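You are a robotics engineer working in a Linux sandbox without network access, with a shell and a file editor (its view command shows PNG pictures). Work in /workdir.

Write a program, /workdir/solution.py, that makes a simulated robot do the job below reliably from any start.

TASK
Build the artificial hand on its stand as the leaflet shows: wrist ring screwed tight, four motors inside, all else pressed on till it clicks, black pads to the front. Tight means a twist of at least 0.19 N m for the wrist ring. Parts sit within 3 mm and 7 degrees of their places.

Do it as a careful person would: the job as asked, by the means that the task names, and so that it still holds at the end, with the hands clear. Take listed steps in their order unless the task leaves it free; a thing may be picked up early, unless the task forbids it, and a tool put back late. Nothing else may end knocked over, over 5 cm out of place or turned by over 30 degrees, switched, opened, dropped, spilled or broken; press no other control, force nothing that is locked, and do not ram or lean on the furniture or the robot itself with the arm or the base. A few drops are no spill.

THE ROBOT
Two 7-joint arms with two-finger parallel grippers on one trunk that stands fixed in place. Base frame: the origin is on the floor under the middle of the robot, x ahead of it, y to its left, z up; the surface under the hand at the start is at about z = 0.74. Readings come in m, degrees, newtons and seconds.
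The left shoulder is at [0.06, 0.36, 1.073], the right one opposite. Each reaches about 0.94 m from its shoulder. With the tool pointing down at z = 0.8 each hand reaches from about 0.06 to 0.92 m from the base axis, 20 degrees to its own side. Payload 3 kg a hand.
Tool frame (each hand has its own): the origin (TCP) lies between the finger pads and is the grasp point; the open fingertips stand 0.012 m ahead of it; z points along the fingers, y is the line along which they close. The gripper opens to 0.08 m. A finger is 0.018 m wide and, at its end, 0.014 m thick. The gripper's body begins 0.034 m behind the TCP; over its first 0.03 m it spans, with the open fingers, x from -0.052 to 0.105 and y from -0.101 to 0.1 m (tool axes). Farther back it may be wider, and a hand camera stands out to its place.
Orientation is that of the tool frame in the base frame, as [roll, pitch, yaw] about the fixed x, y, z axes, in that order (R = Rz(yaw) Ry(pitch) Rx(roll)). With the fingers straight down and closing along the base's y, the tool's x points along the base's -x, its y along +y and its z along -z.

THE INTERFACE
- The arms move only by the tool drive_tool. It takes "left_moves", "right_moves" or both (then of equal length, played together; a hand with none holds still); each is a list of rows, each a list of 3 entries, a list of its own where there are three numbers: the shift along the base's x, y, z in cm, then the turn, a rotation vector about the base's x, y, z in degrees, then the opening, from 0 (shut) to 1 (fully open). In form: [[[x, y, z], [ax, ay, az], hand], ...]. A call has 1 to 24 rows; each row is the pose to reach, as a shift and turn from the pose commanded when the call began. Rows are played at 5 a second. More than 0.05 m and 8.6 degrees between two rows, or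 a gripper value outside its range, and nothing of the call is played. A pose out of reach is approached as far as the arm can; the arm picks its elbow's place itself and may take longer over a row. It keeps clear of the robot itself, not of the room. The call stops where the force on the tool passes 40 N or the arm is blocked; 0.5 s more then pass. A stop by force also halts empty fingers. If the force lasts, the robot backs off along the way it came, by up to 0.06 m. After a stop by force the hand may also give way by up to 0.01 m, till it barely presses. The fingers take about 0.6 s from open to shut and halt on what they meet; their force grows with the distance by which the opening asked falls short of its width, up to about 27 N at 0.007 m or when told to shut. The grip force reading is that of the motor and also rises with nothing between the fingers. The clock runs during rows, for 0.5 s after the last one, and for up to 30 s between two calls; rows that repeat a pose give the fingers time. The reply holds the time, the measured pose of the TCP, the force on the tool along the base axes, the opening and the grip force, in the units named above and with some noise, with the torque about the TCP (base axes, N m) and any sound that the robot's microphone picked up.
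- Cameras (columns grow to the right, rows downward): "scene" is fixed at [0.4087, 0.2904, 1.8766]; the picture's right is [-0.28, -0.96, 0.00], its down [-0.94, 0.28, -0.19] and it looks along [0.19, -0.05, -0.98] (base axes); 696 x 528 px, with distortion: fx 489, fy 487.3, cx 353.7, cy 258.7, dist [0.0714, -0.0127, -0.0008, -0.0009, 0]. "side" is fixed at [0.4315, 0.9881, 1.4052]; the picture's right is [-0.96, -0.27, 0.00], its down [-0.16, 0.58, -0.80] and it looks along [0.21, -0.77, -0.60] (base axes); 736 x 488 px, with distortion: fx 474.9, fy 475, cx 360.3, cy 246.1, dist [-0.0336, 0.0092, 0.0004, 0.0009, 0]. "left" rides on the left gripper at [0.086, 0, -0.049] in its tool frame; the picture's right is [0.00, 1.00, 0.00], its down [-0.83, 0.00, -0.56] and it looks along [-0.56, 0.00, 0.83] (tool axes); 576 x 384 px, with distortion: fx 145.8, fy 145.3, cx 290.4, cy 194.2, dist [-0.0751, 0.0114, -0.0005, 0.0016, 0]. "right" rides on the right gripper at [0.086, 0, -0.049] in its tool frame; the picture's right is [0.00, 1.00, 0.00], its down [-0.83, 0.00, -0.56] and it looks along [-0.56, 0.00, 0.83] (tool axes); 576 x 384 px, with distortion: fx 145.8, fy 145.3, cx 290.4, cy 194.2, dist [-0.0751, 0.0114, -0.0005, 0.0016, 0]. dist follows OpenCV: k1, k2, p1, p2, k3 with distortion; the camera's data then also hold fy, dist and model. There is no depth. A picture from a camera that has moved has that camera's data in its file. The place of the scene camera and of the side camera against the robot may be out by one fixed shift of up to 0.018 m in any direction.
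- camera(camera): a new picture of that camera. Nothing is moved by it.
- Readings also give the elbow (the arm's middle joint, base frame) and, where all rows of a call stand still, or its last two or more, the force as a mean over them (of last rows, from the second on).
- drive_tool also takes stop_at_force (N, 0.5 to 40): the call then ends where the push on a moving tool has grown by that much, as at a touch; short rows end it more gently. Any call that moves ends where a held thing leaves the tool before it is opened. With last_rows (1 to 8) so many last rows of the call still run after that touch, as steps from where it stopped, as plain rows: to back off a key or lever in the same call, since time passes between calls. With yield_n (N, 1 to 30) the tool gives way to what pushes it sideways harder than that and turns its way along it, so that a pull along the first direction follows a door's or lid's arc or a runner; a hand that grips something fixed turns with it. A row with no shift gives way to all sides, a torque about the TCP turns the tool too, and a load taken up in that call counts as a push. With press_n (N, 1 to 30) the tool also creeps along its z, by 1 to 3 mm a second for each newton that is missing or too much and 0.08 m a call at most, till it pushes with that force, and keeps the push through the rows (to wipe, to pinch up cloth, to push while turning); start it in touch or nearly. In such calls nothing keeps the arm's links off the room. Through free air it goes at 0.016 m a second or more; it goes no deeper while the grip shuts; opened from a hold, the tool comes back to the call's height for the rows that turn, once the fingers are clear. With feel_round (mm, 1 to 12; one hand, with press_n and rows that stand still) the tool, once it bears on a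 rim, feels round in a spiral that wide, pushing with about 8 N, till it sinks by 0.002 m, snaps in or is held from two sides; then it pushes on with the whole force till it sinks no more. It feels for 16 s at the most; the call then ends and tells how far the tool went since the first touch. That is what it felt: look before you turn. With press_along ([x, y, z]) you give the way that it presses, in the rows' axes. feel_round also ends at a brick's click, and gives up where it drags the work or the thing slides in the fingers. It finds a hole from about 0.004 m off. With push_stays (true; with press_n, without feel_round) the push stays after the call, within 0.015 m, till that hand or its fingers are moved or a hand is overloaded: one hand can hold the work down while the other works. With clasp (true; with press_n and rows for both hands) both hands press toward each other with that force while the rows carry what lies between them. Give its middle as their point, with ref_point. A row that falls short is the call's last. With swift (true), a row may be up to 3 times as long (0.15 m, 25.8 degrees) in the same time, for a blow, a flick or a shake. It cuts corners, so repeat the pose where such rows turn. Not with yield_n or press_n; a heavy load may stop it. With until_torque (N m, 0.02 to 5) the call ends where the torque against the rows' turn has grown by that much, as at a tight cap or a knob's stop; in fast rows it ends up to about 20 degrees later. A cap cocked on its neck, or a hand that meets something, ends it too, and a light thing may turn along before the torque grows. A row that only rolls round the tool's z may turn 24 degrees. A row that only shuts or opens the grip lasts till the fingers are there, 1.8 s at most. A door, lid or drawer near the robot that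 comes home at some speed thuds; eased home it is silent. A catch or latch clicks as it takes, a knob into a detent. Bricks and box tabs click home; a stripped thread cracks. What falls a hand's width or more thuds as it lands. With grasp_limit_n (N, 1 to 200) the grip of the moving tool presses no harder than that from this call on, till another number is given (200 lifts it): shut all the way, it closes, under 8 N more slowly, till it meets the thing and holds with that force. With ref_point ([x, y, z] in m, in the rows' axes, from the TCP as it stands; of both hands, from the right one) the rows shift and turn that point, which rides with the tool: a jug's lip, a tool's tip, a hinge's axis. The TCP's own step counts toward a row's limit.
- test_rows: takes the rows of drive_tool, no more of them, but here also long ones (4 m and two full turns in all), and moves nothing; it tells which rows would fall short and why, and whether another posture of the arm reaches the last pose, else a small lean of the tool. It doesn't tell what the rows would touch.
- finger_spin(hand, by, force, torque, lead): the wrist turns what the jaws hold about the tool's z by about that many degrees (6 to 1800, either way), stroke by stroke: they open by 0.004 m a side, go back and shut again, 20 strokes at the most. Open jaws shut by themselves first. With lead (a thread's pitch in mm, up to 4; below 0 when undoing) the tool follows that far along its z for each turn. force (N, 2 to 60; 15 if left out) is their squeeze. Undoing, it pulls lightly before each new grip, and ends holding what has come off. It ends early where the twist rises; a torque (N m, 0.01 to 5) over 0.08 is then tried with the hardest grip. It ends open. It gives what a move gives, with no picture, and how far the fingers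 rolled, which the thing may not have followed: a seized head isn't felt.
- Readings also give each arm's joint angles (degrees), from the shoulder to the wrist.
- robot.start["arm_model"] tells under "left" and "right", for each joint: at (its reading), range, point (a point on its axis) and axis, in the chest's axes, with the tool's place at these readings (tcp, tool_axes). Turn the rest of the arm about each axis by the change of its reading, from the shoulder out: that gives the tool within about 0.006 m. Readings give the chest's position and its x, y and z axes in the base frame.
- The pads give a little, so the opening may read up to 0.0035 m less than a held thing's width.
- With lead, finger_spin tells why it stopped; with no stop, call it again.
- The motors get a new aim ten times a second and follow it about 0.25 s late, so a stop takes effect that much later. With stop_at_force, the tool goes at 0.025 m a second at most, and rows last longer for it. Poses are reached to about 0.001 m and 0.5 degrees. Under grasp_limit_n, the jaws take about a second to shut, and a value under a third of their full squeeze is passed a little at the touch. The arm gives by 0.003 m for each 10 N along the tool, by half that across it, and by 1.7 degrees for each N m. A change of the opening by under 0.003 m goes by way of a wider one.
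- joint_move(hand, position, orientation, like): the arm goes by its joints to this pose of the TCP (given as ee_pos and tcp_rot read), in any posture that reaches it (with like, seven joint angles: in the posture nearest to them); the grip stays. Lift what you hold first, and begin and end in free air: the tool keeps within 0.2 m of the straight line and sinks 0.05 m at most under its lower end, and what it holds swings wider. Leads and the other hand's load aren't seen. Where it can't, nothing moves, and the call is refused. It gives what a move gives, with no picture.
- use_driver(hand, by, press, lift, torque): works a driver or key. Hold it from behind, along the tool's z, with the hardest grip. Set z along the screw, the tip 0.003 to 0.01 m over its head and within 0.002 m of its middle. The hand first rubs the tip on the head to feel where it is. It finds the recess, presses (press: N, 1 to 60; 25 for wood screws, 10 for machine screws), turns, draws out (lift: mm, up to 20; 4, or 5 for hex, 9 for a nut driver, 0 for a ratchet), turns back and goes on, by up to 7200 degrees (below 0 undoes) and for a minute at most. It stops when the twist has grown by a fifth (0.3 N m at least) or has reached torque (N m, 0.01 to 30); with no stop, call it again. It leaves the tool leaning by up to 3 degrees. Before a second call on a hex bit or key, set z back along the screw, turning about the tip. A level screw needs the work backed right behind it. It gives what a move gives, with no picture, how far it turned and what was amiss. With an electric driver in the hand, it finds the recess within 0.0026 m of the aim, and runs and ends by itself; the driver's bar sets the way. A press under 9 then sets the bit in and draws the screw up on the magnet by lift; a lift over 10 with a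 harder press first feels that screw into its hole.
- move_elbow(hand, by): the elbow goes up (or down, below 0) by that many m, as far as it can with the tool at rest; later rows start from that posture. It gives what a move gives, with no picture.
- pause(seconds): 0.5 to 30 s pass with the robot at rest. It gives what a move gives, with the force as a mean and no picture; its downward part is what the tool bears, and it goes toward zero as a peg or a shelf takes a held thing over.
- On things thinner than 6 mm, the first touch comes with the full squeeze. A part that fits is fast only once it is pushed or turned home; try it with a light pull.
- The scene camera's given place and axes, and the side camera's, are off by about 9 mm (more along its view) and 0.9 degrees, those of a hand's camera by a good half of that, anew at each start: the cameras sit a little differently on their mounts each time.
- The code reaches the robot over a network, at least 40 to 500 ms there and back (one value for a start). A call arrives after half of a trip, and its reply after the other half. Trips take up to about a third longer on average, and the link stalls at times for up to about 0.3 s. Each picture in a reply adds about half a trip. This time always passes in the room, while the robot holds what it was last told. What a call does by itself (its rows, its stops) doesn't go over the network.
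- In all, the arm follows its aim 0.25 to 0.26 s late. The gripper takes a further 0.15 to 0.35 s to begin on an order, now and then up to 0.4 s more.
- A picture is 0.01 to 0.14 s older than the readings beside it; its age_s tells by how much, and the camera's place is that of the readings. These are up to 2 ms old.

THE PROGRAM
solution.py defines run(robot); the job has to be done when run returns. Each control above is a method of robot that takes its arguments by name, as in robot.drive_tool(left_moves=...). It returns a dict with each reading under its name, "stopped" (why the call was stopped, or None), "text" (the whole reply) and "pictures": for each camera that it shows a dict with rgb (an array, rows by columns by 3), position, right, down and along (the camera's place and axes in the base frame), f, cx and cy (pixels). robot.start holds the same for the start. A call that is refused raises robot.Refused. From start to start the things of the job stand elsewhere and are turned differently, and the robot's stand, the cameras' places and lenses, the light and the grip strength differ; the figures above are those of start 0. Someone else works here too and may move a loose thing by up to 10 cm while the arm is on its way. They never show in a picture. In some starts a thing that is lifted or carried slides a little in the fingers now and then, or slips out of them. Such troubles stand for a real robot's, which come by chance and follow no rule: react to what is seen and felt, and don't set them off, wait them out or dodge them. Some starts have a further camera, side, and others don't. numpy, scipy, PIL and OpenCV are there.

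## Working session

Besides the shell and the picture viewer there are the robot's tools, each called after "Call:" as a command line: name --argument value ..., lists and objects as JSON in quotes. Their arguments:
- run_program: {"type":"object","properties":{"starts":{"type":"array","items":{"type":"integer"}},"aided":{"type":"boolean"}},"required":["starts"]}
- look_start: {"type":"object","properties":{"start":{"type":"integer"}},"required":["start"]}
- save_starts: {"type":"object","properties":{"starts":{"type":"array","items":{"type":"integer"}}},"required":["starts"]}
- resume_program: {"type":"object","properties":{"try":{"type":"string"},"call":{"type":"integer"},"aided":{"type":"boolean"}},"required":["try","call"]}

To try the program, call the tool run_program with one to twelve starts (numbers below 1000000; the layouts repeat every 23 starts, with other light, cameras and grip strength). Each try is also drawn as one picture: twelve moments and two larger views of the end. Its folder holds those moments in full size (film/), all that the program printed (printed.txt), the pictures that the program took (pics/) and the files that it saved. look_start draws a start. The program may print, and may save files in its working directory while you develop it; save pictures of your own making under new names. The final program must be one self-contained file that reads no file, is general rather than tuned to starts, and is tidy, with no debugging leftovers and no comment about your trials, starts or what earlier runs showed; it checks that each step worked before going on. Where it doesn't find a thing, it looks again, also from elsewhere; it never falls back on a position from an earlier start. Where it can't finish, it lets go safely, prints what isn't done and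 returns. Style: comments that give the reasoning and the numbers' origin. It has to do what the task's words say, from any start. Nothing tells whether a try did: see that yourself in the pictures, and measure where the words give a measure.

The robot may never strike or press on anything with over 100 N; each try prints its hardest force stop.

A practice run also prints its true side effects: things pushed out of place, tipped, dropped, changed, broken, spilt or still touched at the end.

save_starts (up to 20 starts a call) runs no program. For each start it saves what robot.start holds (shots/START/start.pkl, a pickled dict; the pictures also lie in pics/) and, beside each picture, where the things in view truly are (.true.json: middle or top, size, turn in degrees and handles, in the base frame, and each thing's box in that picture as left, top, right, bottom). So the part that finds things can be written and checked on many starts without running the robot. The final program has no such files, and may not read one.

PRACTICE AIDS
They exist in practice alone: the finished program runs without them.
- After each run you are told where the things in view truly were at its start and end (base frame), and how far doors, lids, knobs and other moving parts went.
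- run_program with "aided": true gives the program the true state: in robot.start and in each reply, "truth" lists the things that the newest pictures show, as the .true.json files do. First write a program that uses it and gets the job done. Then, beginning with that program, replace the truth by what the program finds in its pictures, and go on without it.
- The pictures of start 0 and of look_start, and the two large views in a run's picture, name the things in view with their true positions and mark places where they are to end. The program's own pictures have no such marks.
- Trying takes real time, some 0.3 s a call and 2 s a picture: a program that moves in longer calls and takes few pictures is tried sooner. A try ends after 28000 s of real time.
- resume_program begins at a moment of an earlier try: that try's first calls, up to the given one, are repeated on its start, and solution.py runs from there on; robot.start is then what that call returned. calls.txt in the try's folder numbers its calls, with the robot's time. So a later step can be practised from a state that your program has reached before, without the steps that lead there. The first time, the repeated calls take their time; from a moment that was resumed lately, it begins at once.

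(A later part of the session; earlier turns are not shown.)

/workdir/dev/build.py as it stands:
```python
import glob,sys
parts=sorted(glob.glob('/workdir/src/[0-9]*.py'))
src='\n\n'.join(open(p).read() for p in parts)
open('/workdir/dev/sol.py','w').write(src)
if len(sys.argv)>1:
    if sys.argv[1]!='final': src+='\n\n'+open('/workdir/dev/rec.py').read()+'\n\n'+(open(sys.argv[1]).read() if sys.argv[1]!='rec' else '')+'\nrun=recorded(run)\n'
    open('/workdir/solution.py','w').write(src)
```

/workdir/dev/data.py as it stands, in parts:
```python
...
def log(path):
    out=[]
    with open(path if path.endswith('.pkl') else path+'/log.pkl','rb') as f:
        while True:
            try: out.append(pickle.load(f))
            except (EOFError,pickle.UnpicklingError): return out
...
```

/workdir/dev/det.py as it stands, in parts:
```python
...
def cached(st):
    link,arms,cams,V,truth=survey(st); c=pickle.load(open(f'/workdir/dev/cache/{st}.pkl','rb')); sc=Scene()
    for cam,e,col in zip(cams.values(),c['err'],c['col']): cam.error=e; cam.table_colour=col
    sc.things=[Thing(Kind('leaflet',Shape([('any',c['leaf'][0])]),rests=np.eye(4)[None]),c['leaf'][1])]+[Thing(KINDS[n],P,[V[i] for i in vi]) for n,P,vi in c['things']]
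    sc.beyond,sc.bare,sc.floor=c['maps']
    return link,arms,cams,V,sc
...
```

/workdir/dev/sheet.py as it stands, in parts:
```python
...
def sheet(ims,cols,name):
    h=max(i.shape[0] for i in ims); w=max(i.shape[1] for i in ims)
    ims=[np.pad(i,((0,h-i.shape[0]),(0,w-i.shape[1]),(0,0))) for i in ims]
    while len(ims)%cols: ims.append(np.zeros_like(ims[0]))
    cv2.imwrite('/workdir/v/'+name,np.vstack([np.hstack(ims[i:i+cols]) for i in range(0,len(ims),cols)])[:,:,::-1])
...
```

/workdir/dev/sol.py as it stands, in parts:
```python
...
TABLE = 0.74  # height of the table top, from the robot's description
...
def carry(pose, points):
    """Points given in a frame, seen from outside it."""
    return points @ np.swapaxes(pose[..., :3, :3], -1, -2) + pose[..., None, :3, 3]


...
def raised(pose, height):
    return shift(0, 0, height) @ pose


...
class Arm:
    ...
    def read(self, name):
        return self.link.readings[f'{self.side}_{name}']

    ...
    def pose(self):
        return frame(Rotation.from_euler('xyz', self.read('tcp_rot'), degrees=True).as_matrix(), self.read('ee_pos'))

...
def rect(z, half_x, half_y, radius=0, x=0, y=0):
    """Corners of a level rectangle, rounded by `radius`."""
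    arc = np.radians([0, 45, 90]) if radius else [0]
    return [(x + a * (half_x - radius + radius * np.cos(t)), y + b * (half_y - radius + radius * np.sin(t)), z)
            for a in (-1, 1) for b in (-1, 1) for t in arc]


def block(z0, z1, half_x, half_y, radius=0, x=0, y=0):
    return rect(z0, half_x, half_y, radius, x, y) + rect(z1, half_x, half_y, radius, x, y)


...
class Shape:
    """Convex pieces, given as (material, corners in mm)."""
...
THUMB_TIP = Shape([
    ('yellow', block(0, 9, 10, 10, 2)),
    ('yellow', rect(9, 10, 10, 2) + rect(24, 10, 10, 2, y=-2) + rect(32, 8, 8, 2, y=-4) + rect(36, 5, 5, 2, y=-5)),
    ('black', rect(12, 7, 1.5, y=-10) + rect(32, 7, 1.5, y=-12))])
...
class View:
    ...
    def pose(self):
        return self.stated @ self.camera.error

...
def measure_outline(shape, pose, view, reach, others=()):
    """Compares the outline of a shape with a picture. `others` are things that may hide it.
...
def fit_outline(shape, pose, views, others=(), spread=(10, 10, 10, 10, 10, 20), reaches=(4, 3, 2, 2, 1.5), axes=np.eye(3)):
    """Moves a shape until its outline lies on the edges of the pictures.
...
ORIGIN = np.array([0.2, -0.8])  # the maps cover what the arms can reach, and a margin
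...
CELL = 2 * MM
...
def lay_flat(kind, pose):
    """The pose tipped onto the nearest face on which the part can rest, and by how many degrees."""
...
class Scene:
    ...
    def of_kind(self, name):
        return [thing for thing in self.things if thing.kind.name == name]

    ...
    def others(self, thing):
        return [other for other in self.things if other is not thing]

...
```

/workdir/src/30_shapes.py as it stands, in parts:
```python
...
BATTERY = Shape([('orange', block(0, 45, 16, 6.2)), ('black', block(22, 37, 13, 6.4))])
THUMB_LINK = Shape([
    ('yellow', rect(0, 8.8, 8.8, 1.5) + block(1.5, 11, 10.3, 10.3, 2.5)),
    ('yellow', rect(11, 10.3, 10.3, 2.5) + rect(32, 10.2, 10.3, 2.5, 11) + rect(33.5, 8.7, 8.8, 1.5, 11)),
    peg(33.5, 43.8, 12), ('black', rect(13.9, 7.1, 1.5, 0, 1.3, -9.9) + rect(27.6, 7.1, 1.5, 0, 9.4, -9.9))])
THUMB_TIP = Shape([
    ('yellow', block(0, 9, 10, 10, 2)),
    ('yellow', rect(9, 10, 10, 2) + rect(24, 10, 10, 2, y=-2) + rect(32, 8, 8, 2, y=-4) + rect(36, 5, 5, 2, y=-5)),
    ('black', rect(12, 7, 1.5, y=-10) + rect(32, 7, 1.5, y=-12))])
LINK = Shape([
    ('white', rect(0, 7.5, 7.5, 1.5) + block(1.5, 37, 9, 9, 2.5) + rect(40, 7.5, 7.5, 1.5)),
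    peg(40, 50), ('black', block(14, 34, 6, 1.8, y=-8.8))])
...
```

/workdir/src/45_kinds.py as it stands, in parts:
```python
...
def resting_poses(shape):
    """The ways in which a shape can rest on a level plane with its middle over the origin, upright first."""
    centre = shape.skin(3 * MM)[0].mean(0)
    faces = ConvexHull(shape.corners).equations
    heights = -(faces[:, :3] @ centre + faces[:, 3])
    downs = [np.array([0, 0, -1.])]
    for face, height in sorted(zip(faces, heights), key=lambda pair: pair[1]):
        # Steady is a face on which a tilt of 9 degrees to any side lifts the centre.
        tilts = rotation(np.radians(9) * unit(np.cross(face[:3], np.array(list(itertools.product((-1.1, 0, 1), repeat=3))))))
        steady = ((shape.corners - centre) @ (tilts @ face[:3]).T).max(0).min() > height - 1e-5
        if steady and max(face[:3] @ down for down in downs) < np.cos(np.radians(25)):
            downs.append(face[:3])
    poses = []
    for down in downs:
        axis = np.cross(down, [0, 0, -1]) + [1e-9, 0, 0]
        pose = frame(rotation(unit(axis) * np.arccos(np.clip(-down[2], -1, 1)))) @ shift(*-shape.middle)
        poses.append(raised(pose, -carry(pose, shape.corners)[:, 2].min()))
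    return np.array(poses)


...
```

```bash
cd /workdir; python - <<'E'
p='src/45_kinds.py'; s=open(p).read()
s=s.replace("a tilt of 9 degrees to any side lifts the centre","a tilt of 16 degrees to any side leaves the centre higher").replace("np.radians(9)","np.radians(16)")
open(p,'w').write(s)
E
python dev/build.py; cd dev; cat > fitshape.py <<'E'
from det import *
def collect(name,sts):
    out=[]
    for st in sts:
        link,arms,cams,V,sc=cached(st)
        for t in sc.of_kind(name)[:2]:
            if t.pose[2,2]>0.97: out.append([lay_flat(t.kind,t.pose)[0],t.views[:6],sc.others(t)])
    return out
def score(sh,items):
    a=b=0
    for P,views,oth in items:
        for v in views:
            _,_,o,w=measure_outline(sh,P,v,2,oth); a+=(w*np.exp(-o**2/(2*0.6**2))).sum(); b+=len(o)
    return a/b
def fit(build,par,items,steps=(1.2,1.2,0.7,0.7,0.4)):
    for step in steps:
        sh=build(**par)
        for it in items: it[0]=fit_outline(sh,raised(it[0],(TABLE-it[0][2,3])*(it[0][2,3]<TABLE+0.004)),it[1],it[2],spread=(3,3,0 if it[0][2,3]<TABLE+0.004 else 2,0,0,10),reaches=(3,2,1.5))[0]
        best=score(sh,items)
        for k in par:
            for s in (step,-step):
                q={**par,k:round(par[k]+s,1)}; v=score(build(**q),items)
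                if v>best: best,par=v,q; break
        print('%.3f'%best,par,flush=True)
    return par
if __name__=='__main__':
    def tt(h0=10,z1=9,z2=22,y2=-2,h2=10,z3=33,y3=-6,hx3=8.5,hy3=8,z4=37,y4=-8,h4=5,pz0=12,py0=-10.6,pz1=32,py1=-14,ph=7):
        return Shape([('yellow',block(0,z1,h0,h0,2)),('yellow',rect(z1,h0,h0,2)+rect(z2,h2,h2,2,y=y2)+rect(z3,hx3,hy3,2,y=y3)+rect(z4,h4,h4,2,y=y4)),('black',rect(pz0,ph,1.5,y=py0)+rect(pz1,ph,1.5,y=py1))])
    import inspect
    par={k:v.default for k,v in inspect.signature(tt).parameters.items()}
    items=collect('thumb tip',[0,3,5,6,7,8,9,11,12,13,15,18,19,22]); print(len(items),score(THUMB_TIP,items)); fit(tt,par,items)
E
OMP_NUM_THREADS=1 python fitshape.py
```

```text
14 0.4976281298170273
0.544 {'h0': 10, 'z1': 7.8, 'z2': 23.2, 'y2': -0.8, 'h2': 10, 'z3': 34.2, 'y3': -6, 'hx3': 9.7, 'hy3': 8, 'z4': 35.8, 'y4': -6.8, 'h4': 3.8, 'pz0': 13.2, 'py0': -10.6, 'pz1': 32, 'py1': -14, 'ph': 7}
0.564 {'h0': 10, 'z1': 7.8, 'z2': 23.2, 'y2': -0.8, 'h2': 10, 'z3': 34.2, 'y3': -6, 'hx3': 9.7, 'hy3': 8, 'z4': 34.6, 'y4': -8.0, 'h4': 5.0, 'pz0': 14.4, 'py0': -10.6, 'pz1': 32, 'py1': -12.8, 'ph': 7}
0.585 {'h0': 10, 'z1': 7.1, 'z2': 23.2, 'y2': -0.8, 'h2': 10, 'z3': 33.5, 'y3': -6, 'hx3': 10.4, 'hy3': 8, 'z4': 35.3, 'y4': -7.3, 'h4': 5.0, 'pz0': 13.7, 'py0': -10.6, 'pz1': 32, 'py1': -12.8, 'ph': 7}
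0.589 {'h0': 10, 'z1': 7.8, 'z2': 23.9, 'y2': -0.8, 'h2': 10, 'z3': 33.5, 'y3': -6, 'hx3': 10.4, 'hy3': 8, 'z4': 34.6, 'y4': -7.3, 'h4': 5.0, 'pz0': 13.7, 'py0': -10.6, 'pz1': 32.7, 'py1': -12.8, 'ph': 7}
0.594 {'h0': 10, 'z1': 7.8, 'z2': 23.9, 'y2': -0.8, 'h2': 10, 'z3': 33.5, 'y3': -5.6, 'hx3': 10.4, 'hy3': 8, 'z4': 35.0, 'y4': -7.7, 'h4': 4.6, 'pz0': 14.1, 'py0': -10.6, 'pz1': 33.1, 'py1': -12.8, 'ph': 7}
```

```bash
cd /workdir; python - <<'E'
p='src/30_shapes.py'; s=open(p).read()
a=s.index('THUMB_TIP = Shape'); b=s.index('LINK = Shape([\n    (\'white\'')
s=s[:a]+'''THUMB_TIP = Shape([
    ('yellow', block(0, 7.8, 10.1, 10.1, 2)),
    ('yellow', rect(7.8, 10.1, 10.1, 2) + rect(23.9, 10.1, 10, 2, y=-0.8) + rect(33.5, 10, 8, 2, y=-5.6)
     + rect(35, 4.6, 4.6, 2, y=-7.7)),
    ('black', rect(14.1, 7, 1.5, y=-10.6) + rect(33.1, 7, 1.5, y=-12.8))])
'''+s[b:]
open(p,'w').write(s)
E
python dev/build.py; cd dev; export OMP_NUM_THREADS=1; (python det.py 0 1 2 3 4 5 6 7 8 9 10 11 > /tmp/a.txt 2>&1 &  python det.py 12 13 14 15 16 17 18 19 20 21 22 > /tmp/b.txt 2>&1; wait); cat /tmp/a.txt /tmp/b.txt | cut -c1-420
```

```text
/workdir/dev/sol.py:974: RuntimeWarning: invalid value encountered in arccos
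  angle = np.arccos(min(-down[2], 1))
0 34 s weak motor 0.30 rej [] margin 1.19 finger link chk -0.09 ['motor [0.743, 0.375, 0.759] d[ 0.8  0.7 -2. ] yaw0 tilt0/0']
1 37 s weak knuckle bar 0.37 rej [] margin 1.01 finger link chk -0.12 ['motor [0.831, 0.379, 0.759] d[-1.1 -0.1 -2. ] yaw0 tilt0/0', 'MISSING palm', 'COUNT palm']
2 34 s weak motor 0.23 rej [] margin 1.01 stand chk -0.20 []
3 40 s weak motor 0.23 rej [] margin 1.02 stand chk -0.10 ['motor [0.766, 0.574, 0.759] d[-0.5  0.7 -2. ] yaw0 tilt0/0']
4 36 s weak motor 0.24 rej [] margin 1.00 stand chk -0.17 []
5 33 s weak motor 0.22 rej [] margin 1.09 finger link chk -0.13 ['motor [0.76, 0.431, 0.759] d[ 0.4 -0.4 -2. ] yaw0 tilt0/0']
6 34 s weak motor 0.27 rej [] margin 1.11 stand chk -0.10 ['motor [0.807, 0.466, 0.759] d[-1.  0. -2.] yaw0 tilt0/0', 'motor [0.809, 0.42, 0.759] d[-0.7  0.2 -2. ] yaw0 tilt0/0', 'motor [0.811, 0.374, 0.759] d[-0.8  0.1 -2. ] yaw0 tilt0/0']
7 32 s weak motor 0.38 rej [] margin 1.09 finger link chk -0.10 []
8 30 s weak motor 0.30 rej [] margin 1.05 stand chk -0.12 []
9 34 s weak motor 0.39 rej [] margin 1.04 battery chk -0.24 []
10 32 s weak finger link 0.24 rej [] margin 1.18 finger link chk -0.16 ['motor [0.826, 0.433, 0.759] d[-0.7  0.3 -2. ] yaw0 tilt0/0', 'motor [0.84, 0.389, 0.759] d[-0.5  0.7 -2. ] yaw0 tilt0/0']
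11 30 s weak motor 0.34 rej [] margin 1.24 finger link chk -0.07 []
12 33 s weak motor 0.25 rej [] margin 1.15 finger link chk -0.09 []
13 34 s weak motor 0.33 rej [] margin 1.14 finger link chk -0.11 []
/workdir/dev/sol.py:974: RuntimeWarning: invalid value encountered in arccos
  angle = np.arccos(min(-down[2], 1))
14 33 s weak motor 0.28 rej [] margin 1.22 finger link chk -0.13 []
15 35 s weak motor 0.37 rej [] margin 1.17 battery chk -0.06 []
16 37 s weak thumb tip 0.34 rej [] margin 1.17 finger link chk -0.17 ['motor [0.737, 0.567, 0.759] d[-0.3 -0.9 -2. ] yaw0 tilt0/0', 'fingertip [0.752, 0.112, 0.774] d[ -91.3 -113.1  -12. ] yaw-87 tilt0/0', 'COUNT fingertip']
17 37 s weak motor 0.29 rej [] margin 1.07 stand chk -0.10 []
18 33 s weak knuckle bar 0.28 rej [] margin 1.01 stand chk -0.06 []
19 30 s weak motor 0.34 rej [] margin 1.04 finger link chk -0.07 []
20 36 s weak palm 0.24 rej [('thumb link', 0.17), ('thumb link', 0.16), ('thumb link', 0.12)] margin 1.04 finger link chk -0.06 ['motor [0.802, 0.593, 0.759] d[-0.3  0.4 -2. ] yaw0 tilt0/0', 'motor [0.782, 0.457, 0.759] d[-0.1 -0.1 -2. ] yaw0 tilt0/0', 'fingertip [0.771, 0.13, 0.774] d[  30.2 -114.4  -12. ] yaw13 tilt0/0', 'MISSING thumb link', 'COUNT thumb link', 'COUNT fingertip']
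21 34 s weak fingertip 0.28 rej [] margin 1.11 finger link chk -0.12 ['motor [0.774, 0.587, 0.759] d[-0.1 -0.8 -2. ] yaw0 tilt0/0', 'motor [0.786, 0.542, 0.759] d[-0.5 -0.4 -2. ] yaw0 tilt0/0']
22 32 s weak knuckle bar 0.34 rej [] margin 1.02 finger link chk -0.08 []
```

```bash
cd /workdir/dev; cat > t.py <<'E'
from det import *
ims=[]; y=[]
for st in range(23):
    link,arms,cams,V,sc=cached(st); s=sc.of_kind('stand')[0]; y.append((st,tuple((s.pose[:2,3]*1e3).round().astype(int).tolist()),round(float(np.degrees(np.arctan2(s.pose[1,0],s.pose[0,0]))))))
    if st in (0,1,4,6,10,16,17,20):
        im=np.zeros(sc.bare.shape+(3,),np.uint8); im[sc.bare]=(60,90,130); im[sc.floor>TABLE+.005]=(170,120,60); im[sc.floor>TABLE+.015]=(230,180,90); im[sc.beyond]//=2
        for t in sc.things:
            c=carry(t.pose,t.shape.corners); p=((c[:,:2]-ORIGIN)/CELL)[:,::-1].astype(np.int32); cv2.polylines(im,[cv2.convexHull(p)],True,(255,255,255),1)
        im=np.ascontiguousarray(im[135:420,150:820][::-1,::-1]); cv2.putText(im,str(st),(5,20),0,0.6,(255,255,0),1); ims.append(im)
sheet(ims,2,'a.png'); print(y)
E
python t.py
```

```text
[(0, (760, 110), -90), (1, (760, 110), -109), (2, (760, 160), -146), (3, (760, 160), -148), (4, (760, 110), 116), (5, (760, 160), -90), (6, (810, 110), -91), (7, (760, 160), -90), (8, (760, 160), 113), (9, (760, 160), -90), (10, (760, 111), -90), (11, (760, 160), -90), (12, (760, 160), -90), (13, (760, 110), -90), (14, (760, 110), -90), (15, (760, 110), -90), (16, (760, 160), -90), (17, (810, 160), -90), (18, (760, 110), -146), (19, (760, 160), -90), (20, (760, 160), -89), (21, (760, 160), -90), (22, (760, 160), -90)]
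```

View /workdir/v/a.png

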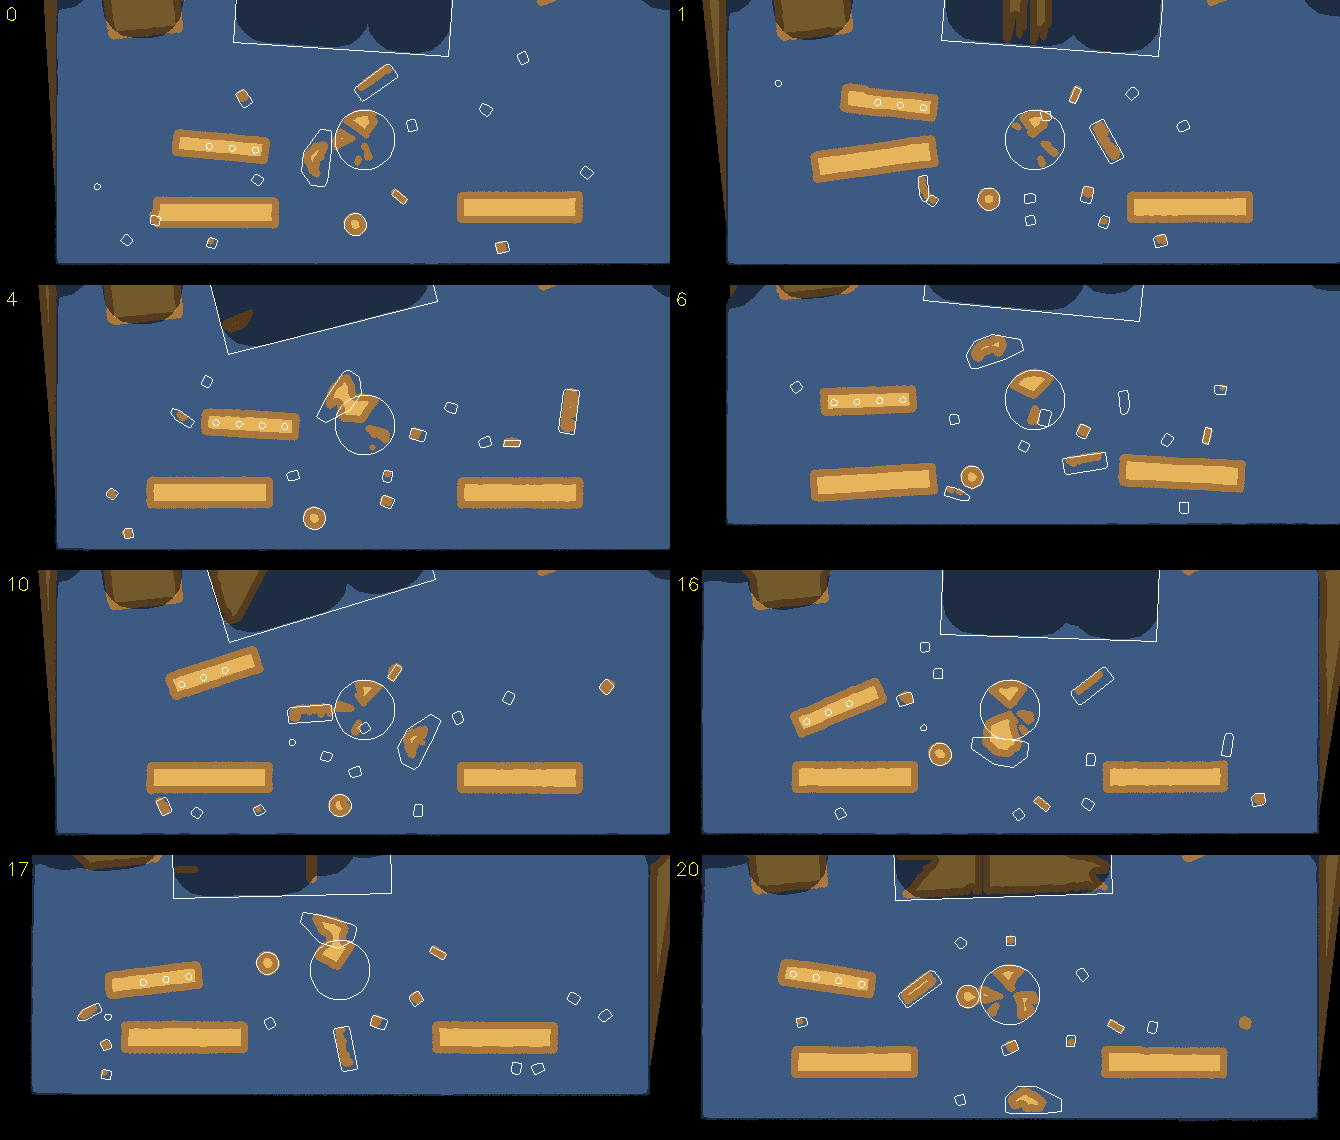

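```bash
cd /workdir; grep -n "feel_round\|press_n\|finger_spin\|grasp_limit" runs/01[2-6]*/solution.py | cut -d: -f3- | sort -u | cut -c1-260 | head -20; cd dev; python - <<'E'
from data import *
for r in ('012_start23','015_start23'):
  try: L=log('/workdir/runs/'+r)
  except Exception as e: print(e); continue
  n=0
  for i,(nm,k,x) in enumerate(L):
    if nm=='finger_spin' or 'press_n' in k or 'stop_at_force' in k:
        n+=1
        if n<16: print(r[:3],i,nm[:5],{a:(len(b) if 'moves' in a else b) for a,b in k.items() if a!='press_along'},x['time'],x['left_ee_pos'],x['left_ft_force'],(x['stopped'] or '')[-70:],x.get('heard'),{a[-18:]:b for a,b in x.items() if 'since' in a or 'rolled' in a or a=='strokes'})
E
```

```text
        b.call('drive_tool',left_moves=[[[0,0,0],[0,0,-20*(k+1)],0] for k in range(14)],press_n=3,until_torque=0.15); b.say(h,'turn')
        b.call('finger_spin',hand=h,by=360,lead=2,torque=0.3,force=15); b.say(h,'spin'); truth(b,h,'wrist ring')
        b.call('finger_spin',hand=h,by=720,lead=2,torque=0.3,force=15); b.say(h,'spin'); truth(b,h,'wrist ring')
    b.call('finger_spin',hand=h,by=1500,lead=2,torque=0.3,force=15); b.say(h,'spin'); truth(b,h,'wrist ring')
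    b.still(h,3,press_n=4,feel_round=3); b.say(h,'feel')
[Errno 2] No such file or directory: '/workdir/runs/012_start23/log.pkl'
[Errno 2] No such file or directory: '/workdir/runs/015_start23/log.pkl'
```

```bash
cd /workdir; for r in 011_start0 012_start23 013_start23 014_start23 015_start23 016_start0; do ls runs/$r | tr '\n' ' '; echo; done; sed -n '/^def run/,$p' runs/015_start23/solution.py | cut -c1-220 | head -40; grep -n "def insert" -A16 dev/ex.py | cut -c1-200; grep -h "feel\|press\|down\|spin\|pull" runs/01[2-5]*/printed.txt | cut -c1-230 | head -34
```

```text
calls.txt film.png printed.txt solution.py 
calls.txt film.png printed.txt shots.pkl solution.py 
calls.txt film.png printed.txt shots.pkl solution.py 
calls.txt film.png printed.txt shots.pkl solution.py 
calls.txt film.png printed.txt shots.pkl solution.py 
calls.txt film.png jit.pkl printed.txt shots.pkl solution.py 
def run(robot):
    b=Ex(robot); h='left'; S=np.array([0.7603,0.1098]); H=at(*S,-90,0.796)
    try: job(b,h,S,H)
    finally: b.save()
def job(b,h,S,H):
    b.go('right',T(DOWN,[0.4,-0.45,1.0]))
    b.via(h,np.array([0.57,0.15]),0.92,0)
    p,_=b.thing(h,'wrist ring',(0,0)); b.via(h,p,0.86,0); p,_=b.thing(h,'wrist ring',(0,0)); print(p)
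    pick(b,h,p,0.7555,0,zt=0.8,w=1); b.up(h,0.84); b.via(h,S,0.84,80); b.fine(h,P(S,0.835,80),1)
    b.go(h,P(S,0.79,80),step=0.005,stop_at_force=3); b.say(h,'touch')
    b.still(h,3,press_n=4,feel_round=3); b.say(h,'feel')
    for i in range(5):
        b.call('drive_tool',left_moves=[[[0,0,0],[0,0,-20*(k+1)],0] for k in range(14)],press_n=3,until_torque=0.15); b.say(h,'turn')
        if b.last['stopped']: break
        b.still(h,1,grip=0.7); b.call('drive_tool',left_moves=[[[0,0,0],[0,0,20*(k+1)],0.7] for k in range(14)]); b.still(h,1,grip=0)
    for i in range(3):
        b.call('finger_spin',hand=h,by=360,lead=2,torque=0.3,force=15); b.say(h,'spin'); truth(b,h,'wrist ring')
        if b.last['stopped']: break
    b.grip[h]=0.75; b.up(h,0.88)
    print('PALM'); g=mm(0,-1.4,69)@T(DOWN); grab(b,h,at(.7117,.1996,-7.3)@g,0.75,0.88); seat(b,h,H@g,0.018,0.75,z=0.895,fs=())
    for i,near in enumerate(((0.739,0.33),(0.743,0.375),(0.748,0.421),(0.666,0.646))):
        b.grip[h]=0.4; travel(b,h,P(near,0.92,-60),0.92); p,_=b.thing(h,'finger motor',near)
        grab(b,h,P(p,p[2]+0.019,-60),0.4,0.92); seat(b,h,H@mm(21*(1.5-i),0,53+36)@T(DOWN),0.022,0.4,z=0.92,fs=(),pull=False)
    truth(b,h,'finger motor')
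    print('BAR'); g=mm(22,-1.3,18)@T(Rz(180)@Ry(-25)@DOWN); G=at(.8743,.0875,126)@g
    b.grip[h]=0.7; b.go(h,P((0.78,0.2),0.93,-60,10),lift(G,0.1),lift(G,0.035),hold=1); b.go(h,G,step=0.02,hold=1); b.say(h,'at'); b.still(h,1,grip=0); b.say(h,'shut')
    B=at(0.72,0.26,90); b.go(h,lift(G,0.03),lift(at(0.86,0.2,110)@g,0.03),lift(B@g,0.03)); b.go(h,lift(B@g,-0.002),step=0.005,stop_at_force=3); b.say(h,'put'); b.still(h,2,grip=0.7); b.rel(h,[0,0,0.06])
    g=mm(0,-1.3,17)@T(DOWN); B=at(0.72,0.26,90)
    grab(b,h,B@g,0.7,0.86)
    seat(b,h,H@mm(0,0,75)@g,0.012,0.7,z=0.93,fs=(8,16,25)); truth(b,h,'knuckle bar')
    print('BATT'); g=mm(0,2,47)@T(Rz(90)@DOWN); grab(b,h,at(0.647,0.041,51-180)@g,0.7,0.95)
    seat(b,h,H@mm(0,25.5,36)@g,0.02,0.6,z=0.98,fs=(8,16,25))
    print('TLINK'); g=mm(8,-0.5,25)@T(Ry(30)@DOWN); grab(b,h,at(.8473,.3551,-148.2)@g,0.6,0.97)
    seat(b,h,H@mm(58,-3,32.5)@g,0.01,0.6,z=0.98,fs=(8,16,25)); truth(b,h,'thumb link')
    print('TTIP'); g=mm(0,-3,24)@T(Rx(9)@DOWN); grab(b,h,at(.5445,-.1624,15)@g,0.7,0.97)
    seat(b,h,H@mm(70,-3,66)@g,0.01,0.6,z=0.97,fs=(8,16))
    print('LINK'); g=mm(0,-0.8,30)@T(DOWN); grab(b,h,at(.680,.325,144)@g,0.5,0.97)
    seat(b,h,H@mm(31.5,0,75+24)@g,0.01,0.5,z=0.97,fs=(8,16)); truth(b,h,'finger link')
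    print('LINK'); grab(b,h,at(.554,.416,73)@g,0.5,0.97)
    seat(b,h,H@mm(10.5,0,75+27)@g,0.01,0.5,z=1.0,fs=(8,16)); truth(b,h,'finger link')
43:def insert(b,h,Q,z,az,tilt=0,fs=(4,8,12,16,22,30),depth=0.03,feel=4,pull=True):
44-    b.go(h,P(Q,z,az,tilt),hold=1); b.go(h,P(Q,z,az,tilt),hold=1); b.shot(h,'over')
45-    b.go(h,P(Q,z-depth,az,tilt),step=0.004,stop_at_force=3); b.say(h,'touch')
46-    if feel: b.still(h,3,press_n=fs[0],feel_round=feel,press_along=[0,0,-1]); b.say(h,'feel')
47-    for f in fs:
48-        b.still(h,4,press_n=f,press_along=[0,0,-1]); b.say(h,'press %d'%f)
49-    b.shot(h,'pressed')
50-    b.still(h,4,press_n=1,press_along=[0,0,-1]); b.say(h,'ease')
51-    if pull:
52-        b.rel(h,[0,0,0.004],step=0.001,hold=2); b.say(h,'pull')
53-        b.rel(h,[0,0,-0.003],step=0.001,hold=2); b.say(h,'back')
54-def truth(b,h,name): print([(t['centre'],t['yaw'],t.get('tilt'),t.get('foot_top_z')) for t in b.shot(h,'after')['truth'] if t['name']==name])
55-def at(x,y,yaw,z=0.74): return T(Rz(yaw),[x,y,z])
56-def mm(*p): return T(None,np.array(p)*1e-3)
57-def lift(G,d): G=G.copy(); G[2,3]+=d; return G
58-def atz(G,z): G=G.copy(); G[2,3]=z; return G
59-def gaz(h,G):
spin t 77.4 [0.7599, 0.1101, 0.8009] [-179.3, 0.0, -51.1] F [0.02, 0.29, -0.08] T [0.02, -0.03, 0.02] w 0.0696 0.0 stop  {'fingers rolled': 1030.0, 'strokes': 6}
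feel t 141.3 [0.7592, 0.1095, 0.8663] [-179.8, 0.1, 90.3] F [-0.31, -0.13, 1.04] T [-0.02, 0.0, 0.04] w 0.0333 39.9 stop stopped in row 3 (left hand): it sank and bears again, or is held from {'the left tool went since the first t
press 4 t 142.7 [0.7591, 0.1094, 0.8663] [-179.8, 0.0, 90.3] F [-0.64, 0.11, 1.91] T [0.06, -0.01, -0.01] w 0.0333 39.4 stop  
press 8 t 144.0 [0.7591, 0.1093, 0.8662] [-179.9, -0.1, 90.3] F [-2.17, 0.37, 6.24] T [0.14, 0.0, 0.0] w 0.0333 40.0 stop  
press 12 t 145.4 [0.7591, 0.1092, 0.8662] [-179.9, -0.2, 90.3] F [-3.75, 0.94, 10.33] T [0.16, 0.1, 0.01] w 0.0333 40.1 stop  
press 16 t 146.8 [0.7591, 0.1091, 0.8661] [-179.9, -0.2, 90.3] F [-5.48, 1.54, 13.85] T [0.21, 0.07, 0.0] w 0.0333 39.7 stop  
press 22 t 148.1 [0.7591, 0.1091, 0.8661] [-179.9, -0.1, 90.3] F [-8.03, 2.98, 20.29] T [0.38, 0.14, 0.0] w 0.0333 40.1 stop  
press 30 t 149.5 [0.759, 0.109, 0.8661] [-180.0, -0.1, 90.3] F [-10.68, 3.23, 26.95] T [0.46, 0.16, 0.01] w 0.0333 39.7 stop  
pull t 152.9 [0.7594, 0.1101, 0.8704] [-179.6, 0.4, 90.3] F [-0.26, -0.27, -1.06] T [-0.01, 0.05, -0.05] w 0.0328 39.3 stop  
spin t 130.0 [0.7596, 0.1108, 0.7994] [179.9, -0.5, 111.7] F [-0.06, 0.15, 0.06] T [-0.03, 0.04, -0.01] w 0.0692 0.1 stop the twist at the wrist rose to the torque asked for {'fingers rolled': 364.0, 'strokes': 5}
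feel t 149.6 [0.7583, 0.1079, 0.865] [179.8, 0.1, 90.1] F [-0.59, -0.13, 0.69] T [0.0, -0.02, -0.03] w 0.0331 41.3 stop stopped in row 3 (left hand): it sank and bears again, or is held from {'the left tool went since the first to
press 4 t 151.0 [0.7583, 0.1079, 0.865] [179.8, 0.1, 90.1] F [-1.05, 0.44, 2.78] T [0.0, 0.06, 0.05] w 0.0331 41.3 stop  
press 8 t 152.3 [0.7583, 0.1079, 0.865] [179.8, 0.1, 90.1] F [-2.38, 1.28, 6.21] T [-0.02, 0.07, -0.03] w 0.0331 41.0 stop  
press 12 t 153.7 [0.7583, 0.1078, 0.865] [179.8, 0.1, 90.1] F [-4.04, 1.81, 9.78] T [0.05, 0.16, -0.01] w 0.0331 40.9 stop  
press 16 t 155.1 [0.7583, 0.1078, 0.865] [179.8, 0.1, 90.0] F [-5.89, 2.56, 14.66] T [0.07, 0.19, -0.03] w 0.0331 41.1 stop  
press 22 t 156.4 [0.7583, 0.1078, 0.865] [179.8, 0.0, 90.0] F [-7.92, 3.39, 19.45] T [0.11, 0.23, -0.01] w 0.0331 41.0 stop  
press 30 t 157.8 [0.7583, 0.1078, 0.865] [179.8, 0.0, 90.0] F [-11.33, 4.74, 27.44] T [0.15, 0.35, 0.0] w 0.0331 41.3 stop  
pull t 161.2 [0.7583, 0.1078, 0.865] [179.9, 0.1, 90.0] F [1.61, -0.58, -12.62] T [0.03, -0.04, 0.0] w 0.0331 41.2 stop  
feel t 184.3 [0.7592, 0.0784, 0.8854] [179.4, 0.1, 90.3] F [-0.72, 0.44, 3.48] T [0.01, -0.05, -0.02] w 0.0105 40.5 stop stopped in row 3 (left hand): it sank and bears again, or is held from {'the left tool went since the first t
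press 4 t 185.7 [0.7594, 0.0783, 0.8854] [179.4, 0.1, 90.3] F [-0.65, 0.72, 3.52] T [0.01, 0.08, -0.02] w 0.0105 41.1 stop  
press 8 t 187.1 [0.7596, 0.0781, 0.8853] [179.4, 0.1, 90.3] F [-1.83, 1.21, 7.62] T [0.01, 0.1, -0.04] w 0.0105 40.7 stop  
press 16 t 188.4 [0.7602, 0.0779, 0.8852] [179.2, 0.3, 90.3] F [-2.99, 1.07, 13.97] T [0.03, 0.13, -0.02] w 0.0105 40.5 stop  
pull t 191.8 [0.7594, 0.0781, 0.8885] [179.4, 0.1, 90.3] F [0.56, -0.33, -0.1] T [0.0, -0.02, -0.01] w 0.0105 41.1 stop  
feel t 215.6 [0.7596, 0.0999, 0.8855] [179.9, 0.1, 90.2] F [0.3, 0.78, 1.42] T [0.02, -0.01, 0.04] w 0.0108 41.6 stop stopped in row 3 (left hand): it sank and bears again, or is held from {'the left tool went since the first touc
press 4 t 216.9 [0.7597, 0.0999, 0.8854] [179.8, 0.1, 90.2] F [-0.97, 0.7, 3.53] T [-0.03, 0.05, -0.02] w 0.0108 41.0 stop  
press 4 t 238.0 [0.7613, 0.1211, 0.906] [179.9, 0.0, 90.0] F [-0.85, 0.1, 2.78] T [0.02, 0.04, -0.02] w 0.0111 41.0 stop  
press 4 t 259.6 [0.7608, 0.1407, 0.9054] [-179.6, -0.1, 90.3] F [-1.86, 0.68, 3.38] T [-0.01, 0.02, 0.0] w 0.0108 40.8 stop  
feel t 291.4 [0.7588, 0.1162, 0.8263] [179.8, 0.3, 89.4] F [-0.18, 0.25, 2.9] w 0.0  {'the left tool went since the first touch': [-0.0007, -0.0047, 0.0], 'stops so far': '5, the hardest at 53 N'}
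feel t 325.5 [0.7609, 0.1419, 0.802] [179.7, 0.1, 89.8] F [0.04, 0.03, -0.17] w 0.0109  {'stops so far': '5, the hardest at 53 N'}
feel t 385.6 [0.7576, 0.1081, 0.8316] [179.8, 0.0, 90.6] F [-0.06, 0.03, 2.5] w 0.0321  {'the left tool went since the first touch': [-0.0008, -0.0012, 0.0], 'stops so far': '5, the hardest at 53 N'}
press 8 t 387.0 [0.7576, 0.108, 0.8316] [179.7, 0.0, 90.2] F [-0.46, 1.15, 6.58] w 0.0321  {'stops so far': '5, the hardest at 53 N'}
press 16 t 388.4 [0.758, 0.1077, 0.8315] [179.6, 0.1, 90.2] F [-4.31, 2.4, 14.36] w 0.0321  {'stops so far': '5, the hardest at 53 N'}
press 25 t 389.7 [0.7585, 0.1074, 0.8317] [179.4, 0.2, 90.1] F [-5.29, 2.67, 22.58] w 0.0321  {'stops so far': '5, the hardest at 53 N'}
pull t 393.0 [0.7575, 0.1078, 0.8356] [179.9, 0.0, 90.1] F [0.01, -0.12, -0.28] w 0.0321  {'stops so far': '5, the hardest at 53 N'}
```

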